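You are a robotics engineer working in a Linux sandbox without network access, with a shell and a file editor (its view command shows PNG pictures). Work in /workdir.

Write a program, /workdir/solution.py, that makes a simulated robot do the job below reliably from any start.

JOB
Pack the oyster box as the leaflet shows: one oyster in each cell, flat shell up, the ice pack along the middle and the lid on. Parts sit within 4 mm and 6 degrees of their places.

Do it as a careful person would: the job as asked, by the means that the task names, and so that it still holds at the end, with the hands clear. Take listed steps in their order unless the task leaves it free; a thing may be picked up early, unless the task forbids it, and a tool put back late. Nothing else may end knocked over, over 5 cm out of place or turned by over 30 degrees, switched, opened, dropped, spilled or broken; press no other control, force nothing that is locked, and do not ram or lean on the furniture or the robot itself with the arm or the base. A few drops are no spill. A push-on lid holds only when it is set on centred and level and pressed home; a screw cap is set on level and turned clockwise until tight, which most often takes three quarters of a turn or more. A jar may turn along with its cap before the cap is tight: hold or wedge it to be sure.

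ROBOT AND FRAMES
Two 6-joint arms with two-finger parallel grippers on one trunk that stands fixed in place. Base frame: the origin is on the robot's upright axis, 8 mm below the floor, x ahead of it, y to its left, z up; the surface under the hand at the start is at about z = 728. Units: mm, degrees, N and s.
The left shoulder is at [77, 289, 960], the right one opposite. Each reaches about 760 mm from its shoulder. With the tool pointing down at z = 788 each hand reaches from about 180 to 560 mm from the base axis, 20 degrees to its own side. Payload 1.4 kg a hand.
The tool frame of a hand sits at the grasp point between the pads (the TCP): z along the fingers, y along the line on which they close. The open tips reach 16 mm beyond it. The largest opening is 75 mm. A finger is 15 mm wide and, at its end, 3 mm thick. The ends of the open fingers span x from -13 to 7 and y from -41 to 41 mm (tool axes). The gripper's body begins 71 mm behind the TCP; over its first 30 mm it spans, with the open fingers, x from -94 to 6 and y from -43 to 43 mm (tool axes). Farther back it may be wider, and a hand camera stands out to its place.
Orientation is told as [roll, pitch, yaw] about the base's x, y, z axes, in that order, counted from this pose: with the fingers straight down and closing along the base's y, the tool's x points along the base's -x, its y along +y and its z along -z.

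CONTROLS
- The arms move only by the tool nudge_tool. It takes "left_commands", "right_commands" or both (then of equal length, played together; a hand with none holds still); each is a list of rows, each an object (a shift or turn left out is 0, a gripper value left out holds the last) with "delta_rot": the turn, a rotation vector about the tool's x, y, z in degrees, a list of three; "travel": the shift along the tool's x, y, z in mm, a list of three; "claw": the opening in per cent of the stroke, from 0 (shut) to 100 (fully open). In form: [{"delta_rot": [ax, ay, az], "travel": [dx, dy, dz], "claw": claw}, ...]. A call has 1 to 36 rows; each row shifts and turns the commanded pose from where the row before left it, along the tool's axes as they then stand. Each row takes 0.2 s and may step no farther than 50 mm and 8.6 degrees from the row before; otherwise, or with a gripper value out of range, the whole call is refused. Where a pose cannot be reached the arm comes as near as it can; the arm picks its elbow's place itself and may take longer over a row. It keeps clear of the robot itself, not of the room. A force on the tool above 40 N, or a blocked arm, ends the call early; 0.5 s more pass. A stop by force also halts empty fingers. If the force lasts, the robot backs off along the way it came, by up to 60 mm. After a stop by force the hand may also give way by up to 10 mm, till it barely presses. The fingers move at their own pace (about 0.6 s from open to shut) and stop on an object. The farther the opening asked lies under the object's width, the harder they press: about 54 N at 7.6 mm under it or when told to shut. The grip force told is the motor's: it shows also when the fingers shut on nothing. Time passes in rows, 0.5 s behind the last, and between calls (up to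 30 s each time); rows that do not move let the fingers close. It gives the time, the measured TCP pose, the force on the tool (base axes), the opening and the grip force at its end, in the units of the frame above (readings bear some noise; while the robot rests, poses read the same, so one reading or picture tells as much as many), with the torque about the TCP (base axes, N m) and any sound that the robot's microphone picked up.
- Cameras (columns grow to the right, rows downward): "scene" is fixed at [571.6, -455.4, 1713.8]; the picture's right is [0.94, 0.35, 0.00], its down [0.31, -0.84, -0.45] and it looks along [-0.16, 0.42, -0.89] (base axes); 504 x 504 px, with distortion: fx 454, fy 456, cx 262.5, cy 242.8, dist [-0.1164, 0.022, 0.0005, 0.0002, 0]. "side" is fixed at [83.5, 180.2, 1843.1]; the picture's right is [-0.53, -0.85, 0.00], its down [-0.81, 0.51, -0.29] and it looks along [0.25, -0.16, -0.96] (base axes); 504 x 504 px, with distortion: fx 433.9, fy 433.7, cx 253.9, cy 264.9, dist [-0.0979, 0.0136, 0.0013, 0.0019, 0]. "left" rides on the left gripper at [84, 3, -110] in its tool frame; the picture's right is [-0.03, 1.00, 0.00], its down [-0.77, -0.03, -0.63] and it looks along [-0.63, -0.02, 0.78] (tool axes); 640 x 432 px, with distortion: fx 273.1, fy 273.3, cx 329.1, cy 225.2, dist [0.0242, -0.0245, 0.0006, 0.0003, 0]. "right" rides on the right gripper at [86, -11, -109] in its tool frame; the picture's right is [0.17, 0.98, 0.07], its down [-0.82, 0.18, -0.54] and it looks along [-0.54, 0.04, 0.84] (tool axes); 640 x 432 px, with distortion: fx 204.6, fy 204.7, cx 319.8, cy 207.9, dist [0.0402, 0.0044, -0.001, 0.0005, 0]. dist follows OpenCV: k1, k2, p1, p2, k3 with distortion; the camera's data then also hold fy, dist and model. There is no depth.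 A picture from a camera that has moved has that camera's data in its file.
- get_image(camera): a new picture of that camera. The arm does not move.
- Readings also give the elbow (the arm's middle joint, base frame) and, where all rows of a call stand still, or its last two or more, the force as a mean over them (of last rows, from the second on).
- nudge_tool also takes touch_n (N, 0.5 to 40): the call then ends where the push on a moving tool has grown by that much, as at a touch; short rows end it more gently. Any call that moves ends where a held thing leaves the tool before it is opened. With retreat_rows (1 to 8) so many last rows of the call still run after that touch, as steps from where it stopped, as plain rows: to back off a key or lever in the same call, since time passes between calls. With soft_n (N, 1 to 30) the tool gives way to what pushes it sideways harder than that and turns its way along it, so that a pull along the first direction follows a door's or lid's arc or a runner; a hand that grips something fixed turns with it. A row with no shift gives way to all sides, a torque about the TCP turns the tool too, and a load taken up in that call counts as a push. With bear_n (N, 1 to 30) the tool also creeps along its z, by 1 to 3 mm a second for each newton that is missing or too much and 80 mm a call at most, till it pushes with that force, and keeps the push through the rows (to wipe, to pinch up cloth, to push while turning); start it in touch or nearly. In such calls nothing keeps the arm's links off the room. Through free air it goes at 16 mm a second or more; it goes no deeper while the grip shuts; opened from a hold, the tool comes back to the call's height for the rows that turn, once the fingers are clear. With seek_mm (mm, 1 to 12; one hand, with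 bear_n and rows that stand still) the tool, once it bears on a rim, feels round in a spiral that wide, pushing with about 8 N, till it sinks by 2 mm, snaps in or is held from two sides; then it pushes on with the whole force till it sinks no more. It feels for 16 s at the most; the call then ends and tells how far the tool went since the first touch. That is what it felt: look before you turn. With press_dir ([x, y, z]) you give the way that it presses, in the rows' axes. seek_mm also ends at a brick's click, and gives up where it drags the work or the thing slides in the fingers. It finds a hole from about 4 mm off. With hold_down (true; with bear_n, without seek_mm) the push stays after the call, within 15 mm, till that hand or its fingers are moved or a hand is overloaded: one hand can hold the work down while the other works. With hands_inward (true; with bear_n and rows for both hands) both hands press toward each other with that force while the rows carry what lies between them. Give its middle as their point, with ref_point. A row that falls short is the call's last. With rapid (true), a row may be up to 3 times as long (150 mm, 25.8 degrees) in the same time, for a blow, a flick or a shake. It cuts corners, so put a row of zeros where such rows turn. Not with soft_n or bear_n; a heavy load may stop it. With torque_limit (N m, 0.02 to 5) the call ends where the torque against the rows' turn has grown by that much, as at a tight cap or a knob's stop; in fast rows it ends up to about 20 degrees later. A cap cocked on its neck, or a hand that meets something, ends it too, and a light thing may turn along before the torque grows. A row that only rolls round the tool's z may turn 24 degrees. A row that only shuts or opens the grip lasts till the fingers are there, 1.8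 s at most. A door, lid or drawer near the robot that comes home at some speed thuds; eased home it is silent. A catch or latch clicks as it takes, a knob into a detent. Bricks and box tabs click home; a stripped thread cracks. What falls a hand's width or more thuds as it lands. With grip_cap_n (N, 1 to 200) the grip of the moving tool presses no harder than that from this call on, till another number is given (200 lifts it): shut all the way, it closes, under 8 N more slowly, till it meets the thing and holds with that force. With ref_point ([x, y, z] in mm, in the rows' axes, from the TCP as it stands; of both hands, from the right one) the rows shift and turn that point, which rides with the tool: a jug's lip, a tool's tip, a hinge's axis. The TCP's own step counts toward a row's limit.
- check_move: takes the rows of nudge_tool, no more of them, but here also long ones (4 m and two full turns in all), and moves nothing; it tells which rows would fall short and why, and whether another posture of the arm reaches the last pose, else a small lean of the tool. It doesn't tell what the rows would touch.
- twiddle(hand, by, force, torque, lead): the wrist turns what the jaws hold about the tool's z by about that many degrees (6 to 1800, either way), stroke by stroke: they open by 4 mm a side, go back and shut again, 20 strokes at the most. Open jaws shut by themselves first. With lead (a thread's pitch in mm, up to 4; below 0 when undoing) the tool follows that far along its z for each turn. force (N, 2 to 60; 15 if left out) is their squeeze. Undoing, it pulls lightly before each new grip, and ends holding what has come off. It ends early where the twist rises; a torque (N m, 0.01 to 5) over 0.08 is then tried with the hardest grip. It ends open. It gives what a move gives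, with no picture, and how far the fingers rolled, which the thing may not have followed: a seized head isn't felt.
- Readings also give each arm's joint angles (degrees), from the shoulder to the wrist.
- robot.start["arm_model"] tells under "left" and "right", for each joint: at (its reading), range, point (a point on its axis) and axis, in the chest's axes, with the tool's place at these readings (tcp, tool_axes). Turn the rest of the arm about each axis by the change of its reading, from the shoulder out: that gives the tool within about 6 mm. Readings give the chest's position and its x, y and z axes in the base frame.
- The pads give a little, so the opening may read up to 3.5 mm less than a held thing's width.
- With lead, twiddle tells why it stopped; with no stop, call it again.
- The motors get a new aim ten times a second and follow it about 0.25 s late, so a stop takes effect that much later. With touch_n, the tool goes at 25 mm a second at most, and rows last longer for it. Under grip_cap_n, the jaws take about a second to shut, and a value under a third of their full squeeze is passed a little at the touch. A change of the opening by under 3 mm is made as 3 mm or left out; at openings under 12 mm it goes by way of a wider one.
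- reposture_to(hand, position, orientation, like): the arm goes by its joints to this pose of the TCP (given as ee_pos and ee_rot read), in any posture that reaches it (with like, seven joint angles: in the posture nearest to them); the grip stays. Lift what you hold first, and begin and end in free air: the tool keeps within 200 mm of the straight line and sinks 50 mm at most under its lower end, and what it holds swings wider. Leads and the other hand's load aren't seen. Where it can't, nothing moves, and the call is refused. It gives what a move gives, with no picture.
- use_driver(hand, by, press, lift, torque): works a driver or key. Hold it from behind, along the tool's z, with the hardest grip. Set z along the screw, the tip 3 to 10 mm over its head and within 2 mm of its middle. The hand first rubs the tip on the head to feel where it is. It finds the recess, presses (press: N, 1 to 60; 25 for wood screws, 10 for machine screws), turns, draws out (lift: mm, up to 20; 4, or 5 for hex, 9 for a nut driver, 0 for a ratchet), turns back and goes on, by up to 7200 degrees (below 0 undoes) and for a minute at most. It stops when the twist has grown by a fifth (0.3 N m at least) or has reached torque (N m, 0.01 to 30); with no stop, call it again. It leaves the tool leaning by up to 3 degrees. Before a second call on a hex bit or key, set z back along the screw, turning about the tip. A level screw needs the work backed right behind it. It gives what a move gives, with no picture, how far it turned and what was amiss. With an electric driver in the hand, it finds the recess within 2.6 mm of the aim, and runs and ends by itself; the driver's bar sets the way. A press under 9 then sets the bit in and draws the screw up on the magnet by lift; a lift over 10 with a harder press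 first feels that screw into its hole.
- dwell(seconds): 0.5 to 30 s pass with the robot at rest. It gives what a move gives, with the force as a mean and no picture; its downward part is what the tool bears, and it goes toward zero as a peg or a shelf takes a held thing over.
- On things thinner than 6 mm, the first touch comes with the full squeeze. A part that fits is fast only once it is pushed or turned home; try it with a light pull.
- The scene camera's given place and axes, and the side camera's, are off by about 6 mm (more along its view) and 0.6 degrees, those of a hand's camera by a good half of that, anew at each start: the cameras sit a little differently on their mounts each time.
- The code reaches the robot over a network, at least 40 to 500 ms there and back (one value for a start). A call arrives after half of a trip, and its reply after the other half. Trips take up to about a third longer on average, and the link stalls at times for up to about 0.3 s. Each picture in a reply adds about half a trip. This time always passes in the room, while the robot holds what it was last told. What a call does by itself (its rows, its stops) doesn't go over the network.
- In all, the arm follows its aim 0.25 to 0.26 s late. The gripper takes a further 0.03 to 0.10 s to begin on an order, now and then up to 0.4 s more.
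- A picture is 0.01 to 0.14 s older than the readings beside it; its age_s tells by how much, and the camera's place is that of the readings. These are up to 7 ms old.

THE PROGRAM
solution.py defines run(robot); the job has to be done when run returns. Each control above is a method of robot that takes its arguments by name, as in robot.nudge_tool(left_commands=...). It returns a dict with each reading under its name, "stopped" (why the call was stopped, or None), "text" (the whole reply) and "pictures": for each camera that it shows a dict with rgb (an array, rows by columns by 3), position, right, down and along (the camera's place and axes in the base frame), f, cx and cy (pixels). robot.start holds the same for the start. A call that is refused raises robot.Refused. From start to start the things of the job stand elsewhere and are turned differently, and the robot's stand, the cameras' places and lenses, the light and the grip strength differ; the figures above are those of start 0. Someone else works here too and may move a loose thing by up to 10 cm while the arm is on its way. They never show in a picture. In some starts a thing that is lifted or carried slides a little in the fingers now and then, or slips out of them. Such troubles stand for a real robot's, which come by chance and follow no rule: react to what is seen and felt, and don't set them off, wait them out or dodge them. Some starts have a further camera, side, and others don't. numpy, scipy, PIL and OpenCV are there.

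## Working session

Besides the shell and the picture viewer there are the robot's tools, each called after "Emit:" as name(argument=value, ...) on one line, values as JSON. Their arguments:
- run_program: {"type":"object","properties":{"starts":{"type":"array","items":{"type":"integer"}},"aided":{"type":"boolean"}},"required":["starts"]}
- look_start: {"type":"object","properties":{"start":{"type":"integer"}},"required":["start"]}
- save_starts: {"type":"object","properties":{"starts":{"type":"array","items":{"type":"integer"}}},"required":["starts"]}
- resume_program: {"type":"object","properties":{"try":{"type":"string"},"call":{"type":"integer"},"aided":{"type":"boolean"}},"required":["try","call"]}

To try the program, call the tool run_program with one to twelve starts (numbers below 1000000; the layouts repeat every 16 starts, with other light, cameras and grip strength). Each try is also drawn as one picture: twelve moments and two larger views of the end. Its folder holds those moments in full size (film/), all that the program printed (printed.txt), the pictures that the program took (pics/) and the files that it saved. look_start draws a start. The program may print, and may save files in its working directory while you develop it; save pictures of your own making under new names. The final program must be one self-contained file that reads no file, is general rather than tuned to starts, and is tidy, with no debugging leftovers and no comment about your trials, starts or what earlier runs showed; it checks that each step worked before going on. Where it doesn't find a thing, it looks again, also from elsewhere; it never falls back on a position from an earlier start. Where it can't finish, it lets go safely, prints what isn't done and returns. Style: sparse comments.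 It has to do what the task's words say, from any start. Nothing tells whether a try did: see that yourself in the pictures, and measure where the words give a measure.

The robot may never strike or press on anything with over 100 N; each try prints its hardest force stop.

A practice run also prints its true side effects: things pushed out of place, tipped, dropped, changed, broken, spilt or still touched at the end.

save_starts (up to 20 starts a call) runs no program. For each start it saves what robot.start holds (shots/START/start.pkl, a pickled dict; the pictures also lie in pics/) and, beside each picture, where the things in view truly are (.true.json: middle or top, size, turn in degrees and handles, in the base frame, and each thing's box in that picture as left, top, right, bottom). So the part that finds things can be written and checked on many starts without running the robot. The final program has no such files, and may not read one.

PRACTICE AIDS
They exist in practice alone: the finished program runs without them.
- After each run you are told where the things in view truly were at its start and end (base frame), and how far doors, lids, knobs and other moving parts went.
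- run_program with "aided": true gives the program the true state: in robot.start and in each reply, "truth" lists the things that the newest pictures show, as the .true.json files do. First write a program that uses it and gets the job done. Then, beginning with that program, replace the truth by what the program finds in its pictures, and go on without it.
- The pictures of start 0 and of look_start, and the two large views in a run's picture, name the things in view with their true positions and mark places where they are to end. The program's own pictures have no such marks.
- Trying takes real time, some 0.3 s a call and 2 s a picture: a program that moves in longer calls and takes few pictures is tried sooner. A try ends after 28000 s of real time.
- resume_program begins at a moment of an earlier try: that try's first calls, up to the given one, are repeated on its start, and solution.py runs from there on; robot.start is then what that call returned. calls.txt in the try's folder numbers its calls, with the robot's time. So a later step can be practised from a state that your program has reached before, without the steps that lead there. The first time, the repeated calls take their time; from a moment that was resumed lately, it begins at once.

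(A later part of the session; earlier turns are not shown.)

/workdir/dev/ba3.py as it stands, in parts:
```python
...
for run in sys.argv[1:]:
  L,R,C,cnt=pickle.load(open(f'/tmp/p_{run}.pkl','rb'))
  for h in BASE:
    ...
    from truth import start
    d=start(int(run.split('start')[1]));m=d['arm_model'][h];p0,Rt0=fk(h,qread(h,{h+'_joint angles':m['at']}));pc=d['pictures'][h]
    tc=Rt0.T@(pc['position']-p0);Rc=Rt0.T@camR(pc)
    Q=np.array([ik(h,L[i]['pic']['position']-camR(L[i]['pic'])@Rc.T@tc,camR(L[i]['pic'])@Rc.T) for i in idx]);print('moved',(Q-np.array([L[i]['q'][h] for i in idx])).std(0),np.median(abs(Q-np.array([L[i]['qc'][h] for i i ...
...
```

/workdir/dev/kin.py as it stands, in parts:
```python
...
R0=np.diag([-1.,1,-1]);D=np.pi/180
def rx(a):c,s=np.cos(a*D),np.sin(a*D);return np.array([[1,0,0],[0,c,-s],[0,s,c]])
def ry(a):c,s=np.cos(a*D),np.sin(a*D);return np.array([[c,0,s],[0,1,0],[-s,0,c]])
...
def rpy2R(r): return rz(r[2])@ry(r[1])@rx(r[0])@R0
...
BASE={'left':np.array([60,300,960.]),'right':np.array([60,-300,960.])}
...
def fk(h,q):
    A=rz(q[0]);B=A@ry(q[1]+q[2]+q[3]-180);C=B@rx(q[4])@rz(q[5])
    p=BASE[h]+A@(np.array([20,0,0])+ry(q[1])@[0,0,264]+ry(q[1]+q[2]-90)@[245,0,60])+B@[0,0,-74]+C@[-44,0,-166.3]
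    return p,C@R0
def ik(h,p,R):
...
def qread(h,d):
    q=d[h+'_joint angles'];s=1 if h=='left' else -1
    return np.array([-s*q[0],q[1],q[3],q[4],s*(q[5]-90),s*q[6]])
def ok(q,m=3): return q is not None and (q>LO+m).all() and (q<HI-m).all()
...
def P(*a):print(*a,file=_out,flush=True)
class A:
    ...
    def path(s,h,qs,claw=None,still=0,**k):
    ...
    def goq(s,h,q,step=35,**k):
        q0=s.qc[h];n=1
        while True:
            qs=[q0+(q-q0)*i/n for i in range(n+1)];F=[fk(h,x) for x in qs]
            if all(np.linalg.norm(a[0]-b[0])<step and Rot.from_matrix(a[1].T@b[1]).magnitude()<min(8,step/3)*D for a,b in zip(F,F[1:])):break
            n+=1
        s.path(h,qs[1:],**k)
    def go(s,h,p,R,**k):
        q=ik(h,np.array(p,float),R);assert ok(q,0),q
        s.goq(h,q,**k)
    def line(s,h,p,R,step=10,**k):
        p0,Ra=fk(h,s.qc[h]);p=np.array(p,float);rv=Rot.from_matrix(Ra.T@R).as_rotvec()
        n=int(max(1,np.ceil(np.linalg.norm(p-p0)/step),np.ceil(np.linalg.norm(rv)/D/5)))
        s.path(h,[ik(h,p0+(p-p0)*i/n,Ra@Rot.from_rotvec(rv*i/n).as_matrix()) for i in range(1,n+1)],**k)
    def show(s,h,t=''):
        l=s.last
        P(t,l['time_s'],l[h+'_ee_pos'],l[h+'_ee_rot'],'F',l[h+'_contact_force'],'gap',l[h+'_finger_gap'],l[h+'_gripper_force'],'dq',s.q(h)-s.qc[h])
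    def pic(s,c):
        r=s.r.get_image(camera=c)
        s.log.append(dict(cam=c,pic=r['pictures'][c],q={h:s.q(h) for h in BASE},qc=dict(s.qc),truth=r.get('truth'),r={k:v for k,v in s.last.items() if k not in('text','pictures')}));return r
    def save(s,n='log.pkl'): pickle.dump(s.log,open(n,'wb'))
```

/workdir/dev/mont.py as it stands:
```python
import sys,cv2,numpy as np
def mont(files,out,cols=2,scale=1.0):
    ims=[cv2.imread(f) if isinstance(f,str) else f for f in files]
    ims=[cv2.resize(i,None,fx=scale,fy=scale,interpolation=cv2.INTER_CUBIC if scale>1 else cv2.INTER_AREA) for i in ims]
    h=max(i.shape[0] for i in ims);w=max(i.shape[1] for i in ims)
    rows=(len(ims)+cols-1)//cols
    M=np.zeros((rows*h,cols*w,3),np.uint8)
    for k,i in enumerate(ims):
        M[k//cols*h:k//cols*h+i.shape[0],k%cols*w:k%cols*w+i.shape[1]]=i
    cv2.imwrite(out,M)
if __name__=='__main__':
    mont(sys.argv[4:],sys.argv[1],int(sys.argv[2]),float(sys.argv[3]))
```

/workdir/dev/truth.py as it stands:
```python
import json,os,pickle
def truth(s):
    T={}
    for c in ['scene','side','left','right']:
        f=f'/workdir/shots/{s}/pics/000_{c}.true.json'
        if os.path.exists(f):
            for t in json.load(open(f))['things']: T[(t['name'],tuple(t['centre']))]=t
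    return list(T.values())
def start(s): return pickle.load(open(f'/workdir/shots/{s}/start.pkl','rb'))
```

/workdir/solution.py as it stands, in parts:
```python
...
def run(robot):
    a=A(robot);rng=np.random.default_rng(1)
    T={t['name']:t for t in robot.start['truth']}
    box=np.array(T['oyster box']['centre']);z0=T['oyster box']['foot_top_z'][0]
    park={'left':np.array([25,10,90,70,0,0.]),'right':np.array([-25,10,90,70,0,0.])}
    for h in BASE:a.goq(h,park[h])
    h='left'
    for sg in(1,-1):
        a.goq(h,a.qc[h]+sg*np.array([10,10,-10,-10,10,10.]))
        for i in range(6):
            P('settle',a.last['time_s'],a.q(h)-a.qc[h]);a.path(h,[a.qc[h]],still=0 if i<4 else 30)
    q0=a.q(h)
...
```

```bash
cd /workdir/dev; cat > ba4.py <<'E'
import sys
from kin import *
from truth import start
from scipy.optimize import least_squares
def camR(p): return Rot.from_matrix(np.c_[p['right'],p['down'],p['along']]).as_matrix()
def rv(v):return Rot.from_rotvec(v,degrees=True).as_matrix()
def U(q):
    B=ry(q[1]+q[2]+q[3]-180);C=B@rx(q[4])
    a=ry(q[1])@[0,0,264];b=ry(q[1]+q[2]-90)@[245,0,60];c=B@[0,0,-74];d=C@[0,0,-60]
    return 9.81e-3*(1.5*a/2+1.*(a+b/2)+.5*(a+b+c/2+B@[20,0,0])+1.0*(a+b+c+d))[2]
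def grav(q): return np.array([(U(q+e*.5)-U(q-e*.5))/D for e in np.eye(6)])
names=['off','mount','gauge','dq','grav','rotoff','sgn','len']
for run in sys.argv[1:]:
  L,R,C,cnt=pickle.load(open(f'/tmp/p_{run}.pkl','rb'))
  for h in BASE:
    idx=[i for i,e in enumerate(L) if e['cam']==h and cnt[i]>300]
    d=start(int(run.split('start')[1]));m=d['arm_model'][h];p0,Rt0=fk(h,qread(h,{h+'_joint angles':m['at']}));pc=d['pictures'][h]
    tc=Rt0.T@(pc['position']-p0);Rc=Rt0.T@camR(pc)
    Q=np.array([ik(h,L[i]['pic']['position']-camR(L[i]['pic'])@Rc.T@tc,camR(L[i]['pic'])@Rc.T) for i in idx]);DQ=Q-np.array([L[i]['qc'][h] for i in idx])
    Gq=np.array([grav(q) for q in Q])
    print(run,h,len(idx))
    def res(x,use):
        x=(x*use).reshape(-1,6);o=[]
        for q,dq,g,i in zip(Q,DQ,Gq,idx):
            qq=q+x[0]+x[3]*dq+x[4]*g
            p,_=fk(h,qq);_,Rt=fk(h,qq+x[5]+x[6]*g)
            c=p+Rt@(tc+x[1,:3]);Rr=Rt@rv(x[1,3:])@Rc
            G=rv(x[2,3:]);c=G@(c-[350,0,900])*(1+x[7,0]/100)+[350,0,900]+x[2,:3];Rr=G@Rr
            e=Rot.from_matrix(R[i]@Rr.T).as_rotvec()
            o.append(np.r_[C[i]-c+np.cross(e,-Rt@tc),e/D*4])
        return np.array(o)
    for on in [[0,1,2,3,7],[0,1,2,3,4,7],[0,1,2,3,5,7],[0,1,2,3,4,5,7]]:
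        use=np.repeat([k in on for k in range(8)],6)
        s=least_squares(lambda x:np.r_[res(x,use).ravel(),x*.05],np.zeros(48),loss='soft_l1',f_scale=.3)
        r=res(s.x,use);print('  ',[names[k] for k in on],1.48*np.median(abs(r),0)/[1,1,1,4,4,4])
    for k in on:print('       ',names[k],s.x.reshape(-1,6)[k])
E
export OMP_NUM_THREADS=1 OPENBLAS_NUM_THREADS=1; python3 ba4.py 005_start9 005_start15
```

```text
005_start9 left 23
   ['off', 'mount', 'gauge', 'dq', 'len'] [0.4  0.48 0.33 0.12 0.16 0.08]
   ['off', 'mount', 'gauge', 'dq', 'grav', 'len'] [0.43 0.44 0.27 0.1  0.18 0.09]
   ['off', 'mount', 'gauge', 'dq', 'rotoff', 'len'] [0.4  0.44 0.34 0.12 0.11 0.07]
   ['off', 'mount', 'gauge', 'dq', 'grav', 'rotoff', 'len'] [0.37 0.47 0.25 0.1  0.15 0.07]
        off [-0.06 -0.08  0.44  3.54  0.02  1.73]
        mount [-0.82 -1.54  3.41  0.03 -0.21  0.31]
        gauge [10.13 -8.63 -1.92 -0.57 -1.45 -1.61]
        dq [0.41 0.11 0.07 0.08 0.08 0.08]
        grav [ 0.   -0.06  0.04 -0.6  -0.69 -0.  ]
        rotoff [-0.19 -0.03 -0.03 -0.03  0.11  0.23]
        len [2.01 0.   0.   0.   0.   0.  ]
005_start9 right 19
   ['off', 'mount', 'gauge', 'dq', 'len'] [0.57 0.3  0.34 0.17 0.15 0.05]
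   ['off', 'mount', 'gauge', 'dq', 'grav', 'len'] [0.4  0.26 0.35 0.06 0.08 0.04]
   ['off', 'mount', 'gauge', 'dq', 'rotoff', 'len'] [0.52 0.26 0.33 0.17 0.13 0.04]
   ['off', 'mount', 'gauge', 'dq', 'grav', 'rotoff', 'len'] [0.41 0.32 0.31 0.07 0.09 0.04]
        off [ 0.18 -0.15  0.16 -3.94  0.79  2.95]
        mount [ 3.08 -2.07  4.61 -0.    0.08 -1.41]
        gauge [-13.54  -5.91   9.89  -0.79   1.26  -2.6 ]
        dq [0.34 0.04 0.03 0.02 0.1  0.14]
        grav [-0.   -0.06  0.02 -0.55 -1.21 -0.  ]
        rotoff [ 0.04 -0.06 -0.06 -0.06 -0.15  1.21]
        len [1.7 0.  0.  0.  0.  0. ]
005_start15 left 22
   ['off', 'mount', 'gauge', 'dq', 'len'] [0.8  0.66 0.54 0.21 0.2  0.13]
   ['off', 'mount', 'gauge', 'dq', 'grav', 'len'] [0.63 0.54 0.52 0.13 0.25 0.13]
   ['off', 'mount', 'gauge', 'dq', 'rotoff', 'len'] [0.71 0.69 0.52 0.17 0.25 0.13]
   ['off', 'mount', 'gauge', 'dq', 'grav', 'rotoff', 'len'] [0.58 0.56 0.39 0.11 0.17 0.12]
        off [-0.62  0.11  0.52 -1.39 -1.45 -0.08]
        mount [ 4.88 -0.69 -4.68  0.11 -0.31 -0.  ]
        gauge [-5.    5.41 -3.51  0.56  0.83 -0.28]
        dq [0.41 0.02 0.02 0.1  0.15 0.1 ]
        grav [-0.   -0.01  0.13 -1.11 -0.32 -0.  ]
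        rotoff [-0.46 -0.03 -0.03 -0.03  0.09  0.64]
        len [-0.53  0.    0.    0.    0.    0.  ]
005_start15 right 24
   ['off', 'mount', 'gauge', 'dq', 'len'] [0.22 0.41 0.31 0.09 0.1  0.05]
   ['off', 'mount', 'gauge', 'dq', 'grav', 'len'] [0.2  0.22 0.18 0.06 0.07 0.05]
   ['off', 'mount', 'gauge', 'dq', 'rotoff', 'len'] [0.24 0.34 0.43 0.09 0.09 0.05]
   ['off', 'mount', 'gauge', 'dq', 'grav', 'rotoff', 'len'] [0.15 0.17 0.23 0.05 0.08 0.05]
        off [ 0.52  0.48 -0.04  0.29 -0.43  1.65]
        mount [-0.07 -1.03  0.95 -0.18  0.22 -0.57]
        gauge [-2.84 -1.9   1.96  0.05  0.63 -2.13]
        dq [0.5  0.05 0.01 0.01 0.11 0.09]
        grav [ 0.   -0.05  0.01 -0.54 -0.73  0.  ]
        rotoff [ 0.15 -0.12 -0.12 -0.12  0.01  1.37]
        len [0.12 0.   0.   0.   0.   0.  ]
```

```bash
cd /workdir; cat dev/kin.py > solution.py; cat >> solution.py <<'E'
SURVEY=[(300,150,980,0,0,0),(420,130,930,0,-20,-10),(380,160,900,0,0,-100),(430,420,880,-15,0,-90),(400,540,960,-15,-20,-40),(330,520,900,0,-10,20),(300,500,930,0,0,130),(400,350,900,15,0,100),(450,380,900,0,-25,0),(300,350,900,0,8,0),(430,250,870,20,-5,-30),(350,120,900,10,0,65)]
def run(robot):
    a=A(robot);rng=np.random.default_rng(1)
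    T={t['name']:t for t in robot.start['truth']}
    box=np.array(T['oyster box']['centre']);z0=T['oyster box']['foot_top_z'][0]
    park={'left':np.array([25,10,90,70,0,0.]),'right':np.array([-25,10,90,70,0,0.])}
    for h in BASE:a.goq(h,park[h])
    a.pic('scene');a.pic('side')
    def look(h,p,rpy,**k):
        q=ik(h,np.array(p,float),rpy2R(rpy))
        if not ok(q):P('skip',h,p,rpy,q);return
        a.goq(h,q,still=5,**k);a.pic(h);P(sum('cam' in e for e in a.log)-1,h,p,rpy,a.q(h)-a.qc[h])
    for h in BASE:
        for x,y,z,r,p,w in SURVEY:
            look(h,[x,y,z],[r,p,w]) if h=='left' else look(h,[x,80-y*.8,z],[-r,p,-w])
        a.goq(h,park[h])
    h='right'
    look(h,[420,-170,830],[0,0,0]);look(h,[400,-130,790],[0,0,0]);look(h,[370,-100,790],[0,0,80]);look(h,[370,-160,790],[0,0,-70]);look(h,[370,-130,790],[0,-30,0])
    look(h,[560,-200,850],[0,-15,0]);look(h,[610,-200,780],[0,-25,0]);look(h,[520,-100,960],[0,-28,0]);look(h,[685,0,925],[0,-42,20]);look(h,[520,-100,960],[0,-28,0])
    a.goq(h,park[h]);h='left'
    look(h,[440,190,860],[0,0,70]);look(h,[470,205,770],[0,0,85]);look(h,[490,150,770],[0,0,7]);look(h,[500,150,810],[0,-20,7]);look(h,[570,160,830],[0,-12,7]);look(h,[470,80,840],[0,0,-83]);look(h,[480,10,810],[0,0,-83]);look(h,[450,300,880],[0,0,0])
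    look(h,[370,350,800],[0,0,80]);look(h,[400,480,800],[0,0,-12]);look(h,[560,410,800],[0,-10,-12]);look(h,[570,470,810],[0,-10,70]);look(h,[500,560,850],[0,0,0]);look(h,[400,640,850],[0,-20,-65]);look(h,[430,640,770],[0,-45,-65]);look(h,[400,640,850],[0,-20,-65])
    look(h,[420,480,860],[0,0,0])
    for c in(66,33,0,100):
        a.path(h,[a.qc[h]],claw=c,still=5);a.pic(h)
    a.go('right',[330,-110,900],rpy2R([0,-62,75]),still=5)
    for w in(-105,-15,75):
        a.go(h,[380,110,850],rpy2R([0,0,w]),still=5);a.pic('right')
    a.goq('right',park['right'])
    a.save()
    d=np.array([.45,1.25,1.2,.85,1,.95])
    for name,amps in[('lin8',np.linspace(2,.6,8)),('lin16',np.linspace(2.2,.7,16)),('slow',np.linspace(1.8,.6,10))]:
        for k in range(4):
            q=ik(h,np.array([400,200,880.])+rng.uniform(-40,40,3),rpy2R([0,0,rng.uniform(-30,30)]))
            a.goq(h,q);b=np.zeros(6)
            for it in range(3):
                qs=[q+b+(-1)**i*x*d*[1,1,-1,1,1,1] for i,x in enumerate(amps) for _ in range(2 if name=='slow' else 1)]+[q+b]
                a.path(h,qs,still=1);e=a.q(h)-q;b-=e*.8;P(name,k,it,e,fk(h,a.q(h))[0]-fk(h,q)[0])
    a.last=robot.reposture_to(hand=h,position=[400,200,880],orientation=[0,0,0]);a.qc[h]=ik(h,np.array([400,200,880.]),R0);a.show(h,'rep')
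    a.path(h,[a.qc[h]],still=4);a.show(h)
    a.last=robot.reposture_to(hand=h,position=a.last[h+'_ee_pos'],orientation=a.last[h+'_ee_rot']);a.qc[h]=a.q(h);a.show(h,'rep')
    a.go(h,[400,310,850],R0,claw=0);a.line(h,[400,310,z0+50],R0);a.show(h)
    a.line(h,[400,310,z0],R0,step=3,touch_n=6);a.show(h,'touch');P(a.last['text'][:200])
    a.qc[h]=a.q(h);a.path(h,[a.qc[h]],still=4);a.show(h)
    p,R=fk(h,a.qc[h]);a.line(h,p+[0,0,30],R,still=3);a.show(h)
    for k in range(16):a.line(h,p+[0,0,18-3*k],R,still=3);a.show(h)
E
cd dev; python3 -c "
from kin import *
exec(open('../solution.py').read().split('SURVEY=')[1].split('\n')[0].join(['S=','']))
for x,y,z,r,p,w in S: print(ik('left',np.array([x,y,z]),rpy2R([r,p,w])),ik('right',np.array([x,80-y*.8,z]),rpy2R([-r,p,-w])))"
```

```text
[-27.84  10.68  92.88  76.44  -0.    27.84] [ 42.47  25.53  73.21  81.26  -0.   -42.47]
[-25.89  19.76  92.51  48.44   5.37  14.98] [ 38.41  33.38  72.35  56.52  -9.36 -26.94]
[-30.41  21.88  96.74  61.38  -0.   -69.59] [43.39 37.15 73.47 69.38 -0.   56.61]
[  10.43   40.46   74.42   79.88    2.68 -100.08] [12.03 41.01 73.48 80.19  3.09 78.37]
[ 38.26  52.77  32.79 106.03 -22.09 -83.19] [-14.7   21.98  82.88  76.42  24.78  57.64]
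[ 38.42  19.03  99.7   51.77  -3.15 -18.16] [ -8.22   3.14 118.93  48.13  -2.03 -11.61]
[ 47.83  10.47 104.56  64.97  -0.    82.17] [ -14.23  -10.69  125.68   65.01   -0.   -115.77]
[15.06 32.09 83.47 79.39  1.31 85.12] [   7.48   29.65   87.2    77.49    4.46 -106.92]
[ 12.54  16.99 104.26  34.27  -5.27 -11.4 ] [ 11.93  16.81 104.51  34.16  -5.01 -10.84]
[  9.26  13.86 109.46  64.57   1.28  -9.17] [ 18.06  16.22 106.42  64.98   2.47 -17.89]
[-17.28  26.71  98.77  45.11  18.4  -13.37] [ 33.61  40.43  76.54  59.35 -20.27  -3.83]
[-24.47  26.01  91.65  72.34   0.09  89.47] [  37.44   38.34   72.33   79.1     2.14 -102.26]
```

Emit:
run_program(starts=[6], aided=true)

```text
start 6: the program ran to its end; ended at 407 s after 183 calls; force stops 0; side effects: none; picture: runs/006_start6/film.png
truly, at the start (base frame, mm): oyster box middle [437.0, 142.0, 743.0], turned -173.0 degrees; long divider middle [542.0, 415.0, 737.0], turned -102.0 degrees; short divider middle [574.0, 408.0, 737.0], turned 78.0 degrees; short divider middle [607.0, 401.0, 737.0], turned 78.0 degrees; cupped oyster middle [367.0, -126.0, 734.0], turned -87.0 degrees; cupped oyster middle [367.0, -215.0, 734.0], turned -159.0 degrees; cupped oyster middle [343.0, -305.0, 734.0], turned 168.0 degrees; cupped oyster middle [270.0, -130.0, 734.0], turned -90.0 degrees; cupped oyster middle [251.0, -217.0, 734.0], turned -17.0 degrees; cupped oyster middle [228.0, -319.0, 734.0], turned -120.0 degrees; ice pack middle [597.0, -197.0, 720.0], turned 81.0 degrees; box lid middle [378.0, 481.0, 725.0], turned -102.0 degrees; ice pan middle [309.0, -223.0, 721.0], turned -97.0 degrees; divider block middle [574.0, 408.0, 721.0], turned -102.0 degrees; leaflet middle [739.0, 154.0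, 836.0], turned -95.0 degrees
truly, at the end (base frame, mm): oyster box middle [437.0, 142.0, 743.0], turned -173.0 degrees; long divider middle [542.0, 415.0, 737.0], turned -102.0 degrees; short divider middle [574.0, 408.0, 737.0], turned 78.0 degrees; short divider middle [607.0, 401.0, 737.0], turned 78.0 degrees; cupped oyster middle [367.0, -126.0, 734.0], turned -87.0 degrees; cupped oyster middle [367.0, -215.0, 734.0], turned -159.0 degrees; cupped oyster middle [343.0, -305.0, 734.0], turned 168.0 degrees; cupped oyster middle [270.0, -130.0, 734.0], turned -90.0 degrees; cupped oyster middle [251.0, -217.0, 734.0], turned -17.0 degrees; cupped oyster middle [228.0, -319.0, 734.0], turned -120.0 degrees; ice pack middle [597.0, -197.0, 720.0], turned 81.0 degrees; box lid middle [378.0, 481.0, 725.0], turned -102.0 degrees; divider block middle [574.0, 408.0, 721.0], turned -102.0 degrees; ice pan middle [309.0, -223.0, 721.0], turned -97.0 degrees; leaflet middle [739.0, 154.0, 836.0], turned -95.0 degrees
```

```bash
cd /workdir; r=$(ls -d runs/* | tail -1); echo $r; tail -n +25 $r/out.txt | cut -c1-150
```

```text
runs/006_start6
24 right [420, -170, 830] [0, 0, 0] [-0.14 -0.99  0.87  0.36  0.81  0.64]
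25 right [400, -130, 790] [0, 0, 0] [-0.36 -0.94 -0.43  0.13  0.72  0.66]
26 right [370, -100, 790] [0, 0, 80] [-0.45  1.56 -0.41  0.16  0.59 -0.85]
27 right [370, -160, 790] [0, 0, -70] [ 0.14  1.4  -0.57  0.28  0.41  0.92]
28 right [370, -130, 790] [0, -30, 0] [-0.41  1.31 -0.37  0.1   0.8  -0.43]
29 right [560, -200, 850] [0, -15, 0] [ 0.05 -1.75  1.76 -1.16 -0.58 -0.45]
30 right [610, -200, 780] [0, -25, 0] [ 0.32 -1.58  0.06  0.43  0.97 -0.49]
31 right [520, -100, 960] [0, -28, 0] [-0.42  1.48 -0.25 -1.33  0.62  0.93]
skip right [685, 0, 925] [0, -42, 20] None
32 right [520, -100, 960] [0, -28, 0] [-0.42  1.48 -0.25 -1.33  0.62  0.93]
33 left [440, 190, 860] [0, 0, 70] [-0.05 -1.02  0.58  0.95 -0.   -0.46]
34 left [470, 205, 770] [0, 0, 85] [-0.37 -1.25 -0.07  0.47  0.01 -0.68]
35 left [490, 150, 770] [0, 0, 7] [ 0.21 -1.18  0.62  0.06 -0.1   0.59]
36 left [500, 150, 810] [0, -20, 7] [ 0.38  1.09 -0.52  0.74 -0.58 -0.46]
37 left [570, 160, 830] [0, -12, 7] [-0.27 -4.2   7.05 -3.76  0.53  0.65]
38 left [470, 80, 840] [0, 0, -83] [0.2  1.29 0.05 0.13 0.37 0.6 ]
skip left [480, 10, 810] [0, 0, -83] None
39 left [450, 300, 880] [0, 0, 0] [-0.19  1.39 -0.76  0.67  0.5  -0.46]
40 left [370, 350, 800] [0, 0, 80] [-0.27  1.15 -0.63  0.56  0.52 -0.83]
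41 left [400, 480, 800] [0, 0, -12] [-0.54 -1.02  0.95 -0.25  0.5   0.84]
42 left [560, 410, 800] [0, -10, -12] [ 0.02 -1.95  2.43 -1.2   0.61 -0.35]
skip left [570, 470, 810] [0, -10, 70] None
skip left [500, 560, 850] [0, 0, 0] None
43 left [400, 640, 850] [0, -20, -65] [-0.01  1.63 -0.74  0.13  0.52  0.55]
skip left [430, 640, 770] [0, -45, -65] None
44 left [400, 640, 850] [0, -20, -65] [-0.01  1.63 -0.74  0.13  0.52  0.55]
45 left [420, 480, 860] [0, 0, 0] [ 0.2   1.38 -0.55  0.46 -0.61 -0.8 ]
lin8 0 0 [ 0.02  0.17 -0.29  0.17  0.13  0.31] [0.84 0.21 0.06]
lin8 0 1 [-0.1   0.19 -0.26  0.31  0.03 -0.12] [-0.26 -0.39 -0.01]
lin8 0 2 [-0.01  0.14  0.7  -0.35  0.01 -0.01] [-2.98  0.33 -3.43]
lin8 1 0 [ 0.22  0.77 -0.18  0.25  0.22  0.23] [-0.24  1.91 -3.51]
lin8 1 1 [-0.03  0.15 -0.11  0.36  0.01  0.08] [-1.11  0.12 -0.2 ]
lin8 1 2 [-0.02 -0.01 -0.05 -0.09  0.01 -0.03] [ 0.59 -0.25  0.15]
lin8 2 0 [ 0.11 -0.04  0.14 -0.01  0.19  0.1 ] [-0.12  1.31 -0.29]
lin8 2 1 [ 0.13 -0.04  0.14  0.27  0.09  0.08] [-1.31  1.53 -0.11]
lin8 2 2 [-0.06  0.06 -0.18  0.06 -0.03  0.02] [ 0.39 -0.63  0.36]
lin8 3 0 [-0.17  0.49  0.1   0.29  0.23  0.36] [-2.67 -0.06 -2.82]
lin8 3 1 [-0.05  0.29 -0.02  0.14  0.07  0.04] [-0.95  0.04 -1.43]
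lin8 3 2 [ 0.03  0.02 -0.06 -0.06 -0.09 -0.14] [ 0.57 -0.07  0.08]
lin16 0 0 [0.13 0.38 0.24 0.13 0.12 0.13] [-2.23  1.78 -2.74]
lin16 0 1 [ 0.06  0.14 -0.07  0.12 -0.01 -0.19] [-0.22  0.55 -0.46]
lin16 0 2 [-0.02  0.02  0.07 -0.04  0.    0.03] [-0.33 -0.05 -0.34]
lin16 1 0 [-0.    0.26  0.04  0.28  0.13 -0.04] [-1.63  0.8  -1.68]
lin16 1 1 [ 0.08  0.24 -0.15  0.03 -0.12  0.03] [ 0.4   0.08 -0.9 ]
lin16 1 2 [-0.01  0.23 -0.09  0.11  0.09  0.06] [-0.24  0.26 -1.11]
lin16 2 0 [ 0.07  0.35  0.27  0.08  0.01 -0.18] [-1.97  1.05 -3.13]
lin16 2 1 [ 0.01  0.35 -0.45  0.1   0.   -0.07] [ 1.36 -0.19 -0.59]
lin16 2 2 [ 0.06  0.36 -0.26  0.3   0.1   0.12] [-0.3   0.71 -1.12]
lin16 3 0 [ 0.2   0.74 -0.23  0.36 -0.03 -0.15] [-0.94  1.41 -2.77]
lin16 3 1 [ 0.02  0.06  0.02 -0.03  0.01 -0.12] [-0.    0.25 -0.39]
lin16 3 2 [ 0.14  0.06 -0.23  0.07 -0.01 -0.04] [1.03 0.56 0.53]
slow 0 0 [ 0.13  0.33  0.15  0.21 -0.04 -0.52] [-2.05  1.34 -2.3 ]
slow 0 1 [ 0.07  0.05 -0.24  0.11 -0.04 -0.25] [0.7  0.35 0.67]
slow 0 2 [ 0.03 -0.21  0.09 -0.04  0.01  0.23] [0.08 0.1  0.89]
slow 1 0 [ 0.07  0.32 -0.22  0.41 -0.12 -0.41] [-0.73  0.66 -0.64]
slow 1 1 [ 0.09  0.02 -0.27  0.24  0.   -0.18] [0.64 0.42 0.97]
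slow 1 2 [-0.02 -0.24  0.19 -0.06 -0.01 -0.02] [-0.53  0.08  0.54]
slow 2 0 [ 0.14  0.54 -0.4   0.56 -0.08 -0.4 ] [-0.74  1.13 -1.34]
slow 2 1 [-0.04  0.01 -0.13  0.01  0.1  -0.07] [ 0.6  -0.03  0.4 ]
slow 2 2 [-0.05 -0.17  0.34 -0.17  0.    0.04] [-0.88 -0.16 -0.32]
slow 3 0 [ 0.09  0.67 -0.15  0.28 -0.19 -0.37] [-1.34  0.58 -3.4 ]
slow 3 1 [ 0.   -0.18 -0.   -0.01  0.1  -0.18] [0.31 0.36 1.1 ]
slow 3 2 [-0.1   0.16 -0.18  0.1   0.04  0.16] [ 0.2  -0.67 -0.29]
rep 368.6 [398.5, 199.9, 875.2] [0.6, 1.9, 3.2] F [7.4, -2.0, 0.6] gap 74.9 0.1 dq [ 0.28  1.7  -1.16  1.45  0.    2.91]
 370.3 [400.4, 201.0, 874.5] [0.3, 1.2, 0.9] F [8.2, -1.8, -0.3] gap 74.9 0.0 dq [ 0.23  1.49 -0.82  0.55 -0.01  0.67]
rep 371.2 [400.0, 201.3, 874.2] [0.3, 1.3, 1.1] F [0.0, 0.1, 0.0] gap 74.9 0.1 dq [0. 0. 0. 0. 0. 0.]
 375.1 [404.9, 308.8, 770.0] [0.2, -0.8, 0.4] F [0.8, -0.9, 2.0] gap 0.0 38.4 dq [-0.26 -0.9  -0.81  0.91  0.19  0.61]
touch 379.2 [407.4, 308.8, 725.7] [0.2, -1.2, 0.3] F [-1.9, 0.9, 5.9] gap 0.0 38.4 dq [-0.27 -1.96 -0.69  1.44  0.19  0.57]
time_s: 379.2
left_ee_pos: [407.4, 308.8, 725.7]
left_ee_rot: [0.2, -1.2, 0.3]
left_contact_force: [-1.9, 0.9, 5.9]
left_ft_torque: [-0.04, 0.08, 0.13]
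left_finger_gap: 0.0
left_gripper_force: 38.4
le
 380.8 [407.4, 308.8, 725.7] [0.2, -1.2, 0.3] F [-0.6, -0.3, 6.1] gap 0.0 38.2 dq [0. 0. 0. 0. 0. 0.]
 382.8 [399.5, 309.0, 735.5] [0.2, 0.6, 0.3] F [3.7, 0.2, -3.0] gap 0.0 38.4 dq [ 0.07  3.09  0.53 -1.81  0.02 -0.07]
 384.4 [402.5, 308.9, 734.1] [0.2, -0.1, 0.3] F [1.2, -1.8, 0.8] gap 0.0 38.8 dq [ 0.01  1.49  0.25 -0.65  0.01 -0.06]
 385.9 [404.3, 309.2, 733.6] [0.2, -0.6, 0.3] F [-0.3, -0.8, 1.9] gap 0.0 38.6 dq [ 0.08  1.09  0.24 -0.68  0.   -0.08]
 387.4 [405.7, 308.9, 732.6] [0.2, -0.9, 0.3] F [-1.1, -0.5, 2.5] gap 0.0 38.9 dq [ 0.01  0.77  0.17 -0.59  0.   -0.06]
 388.8 [407.1, 308.8, 730.5] [0.2, -1.2, 0.3] F [-0.8, 0.0, 3.9] gap 0.0 38.9 dq [ 0.    0.62  0.12 -0.69 -0.   -0.05]
 390.3 [407.5, 308.8, 727.5] [0.2, -1.3, 0.3] F [0.6, -0.7, 3.4] gap 0.0 38.5 dq [ 0.    0.6   0.1  -0.79 -0.   -0.  ]
 391.8 [407.2, 308.8, 725.9] [0.2, -1.2, 0.3] F [0.6, 0.4, 5.1] gap 0.0 38.6 dq [ 0.    0.43  0.05 -0.48 -0.   -0.05]
 393.3 [407.2, 309.1, 725.7] [0.2, -1.2, 0.3] F [-0.7, 0.1, 5.0] gap 0.0 38.6 dq [ 0.07 -0.01  0.03 -0.02 -0.   -0.07]
 394.8 [407.2, 309.1, 725.4] [0.2, -1.2, 0.3] F [-1.7, -0.4, 8.8] gap 0.0 38.9 dq [ 0.07 -0.45  0.02  0.44 -0.   -0.07]
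 396.3 [407.2, 309.2, 725.4] [0.2, -1.2, 0.3] F [-1.6, -1.0, 10.8] gap 0.0 38.9 dq [ 0.08 -0.92  0.01  0.86 -0.   -0.08]
 397.7 [407.1, 309.3, 725.1] [0.2, -1.2, 0.3] F [-3.5, -0.3, 12.3] gap 0.0 38.6 dq [ 0.09 -1.32  0.03  1.3  -0.   -0.09]
 399.2 [407.1, 309.3, 724.9] [0.2, -1.2, 0.3] F [-4.7, -0.6, 13.7] gap 0.0 38.8 dq [ 0.09 -1.78  0.04  1.74 -0.   -0.09]
 400.6 [407.1, 309.1, 724.8] [0.2, -1.1, 0.3] F [-5.4, -0.6, 15.8] gap 0.0 39.3 dq [ 0.07 -2.17 -0.06  2.27  0.   -0.07]
 402.1 [407.2, 309.1, 724.5] [0.2, -1.0, 0.3] F [-5.7, -1.5, 17.8] gap 0.0 38.6 dq [ 0.07 -2.48 -0.22  2.89  0.   -0.07]
 403.6 [407.2, 309.1, 724.3] [0.2, -0.9, 0.3] F [-5.6, -1.1, 19.3] gap 0.0 39.0 dq [ 0.07 -2.86 -0.3   3.51  0.   -0.07]
 405.0 [407.0, 309.5, 723.9] [0.2, -0.7, 0.3] F [-5.4, -0.4, 21.2] gap 0.0 37.9 dq [ 0.1  -3.21 -0.51  4.17  0.   -0.1 ]
 406.4 [407.1, 309.5, 723.7] [0.2, -0.5, 0.2] F [-6.0, 0.1, 21.8] gap 0.0 38.8 dq [ 0.09 -3.5  -0.71  4.91  0.   -0.14]
```

```bash
cd /workdir/dev; export OMP_NUM_THREADS=1 OPENBLAS_NUM_THREADS=1; python3 - <<'E'
import pickle
from mont import mont
L=[e for e in pickle.load(open('../runs/006_start6/log.pkl','rb')) if 'cam' in e]
print([(i,L[i]['qc'][L[i]['cam']][2].round(),(L[i]['q'][L[i]['cam']]-L[i]['qc'][L[i]['cam']])[2].round(1)) for i in (29,30,37,42,38,43)])
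mont([L[i]['pic']['rgb'][...,::-1] for i in (25,26,30,31,34,35)],'../v/a.png',2,1)
mont([L[i]['pic']['rgb'][...,::-1] for i in (40,42,48,50,51,52)],'../v/b.png',2,1)
E
```

```text
[(29, np.float64(51.0), np.float64(1.8)), (30, np.float64(56.0), np.float64(0.1)), (37, np.float64(21.0), np.float64(7.1)), (42, np.float64(42.0), np.float64(2.4)), (38, np.float64(52.0), np.float64(0.1)), (43, np.float64(47.0), np.float64(-0.7))]
```

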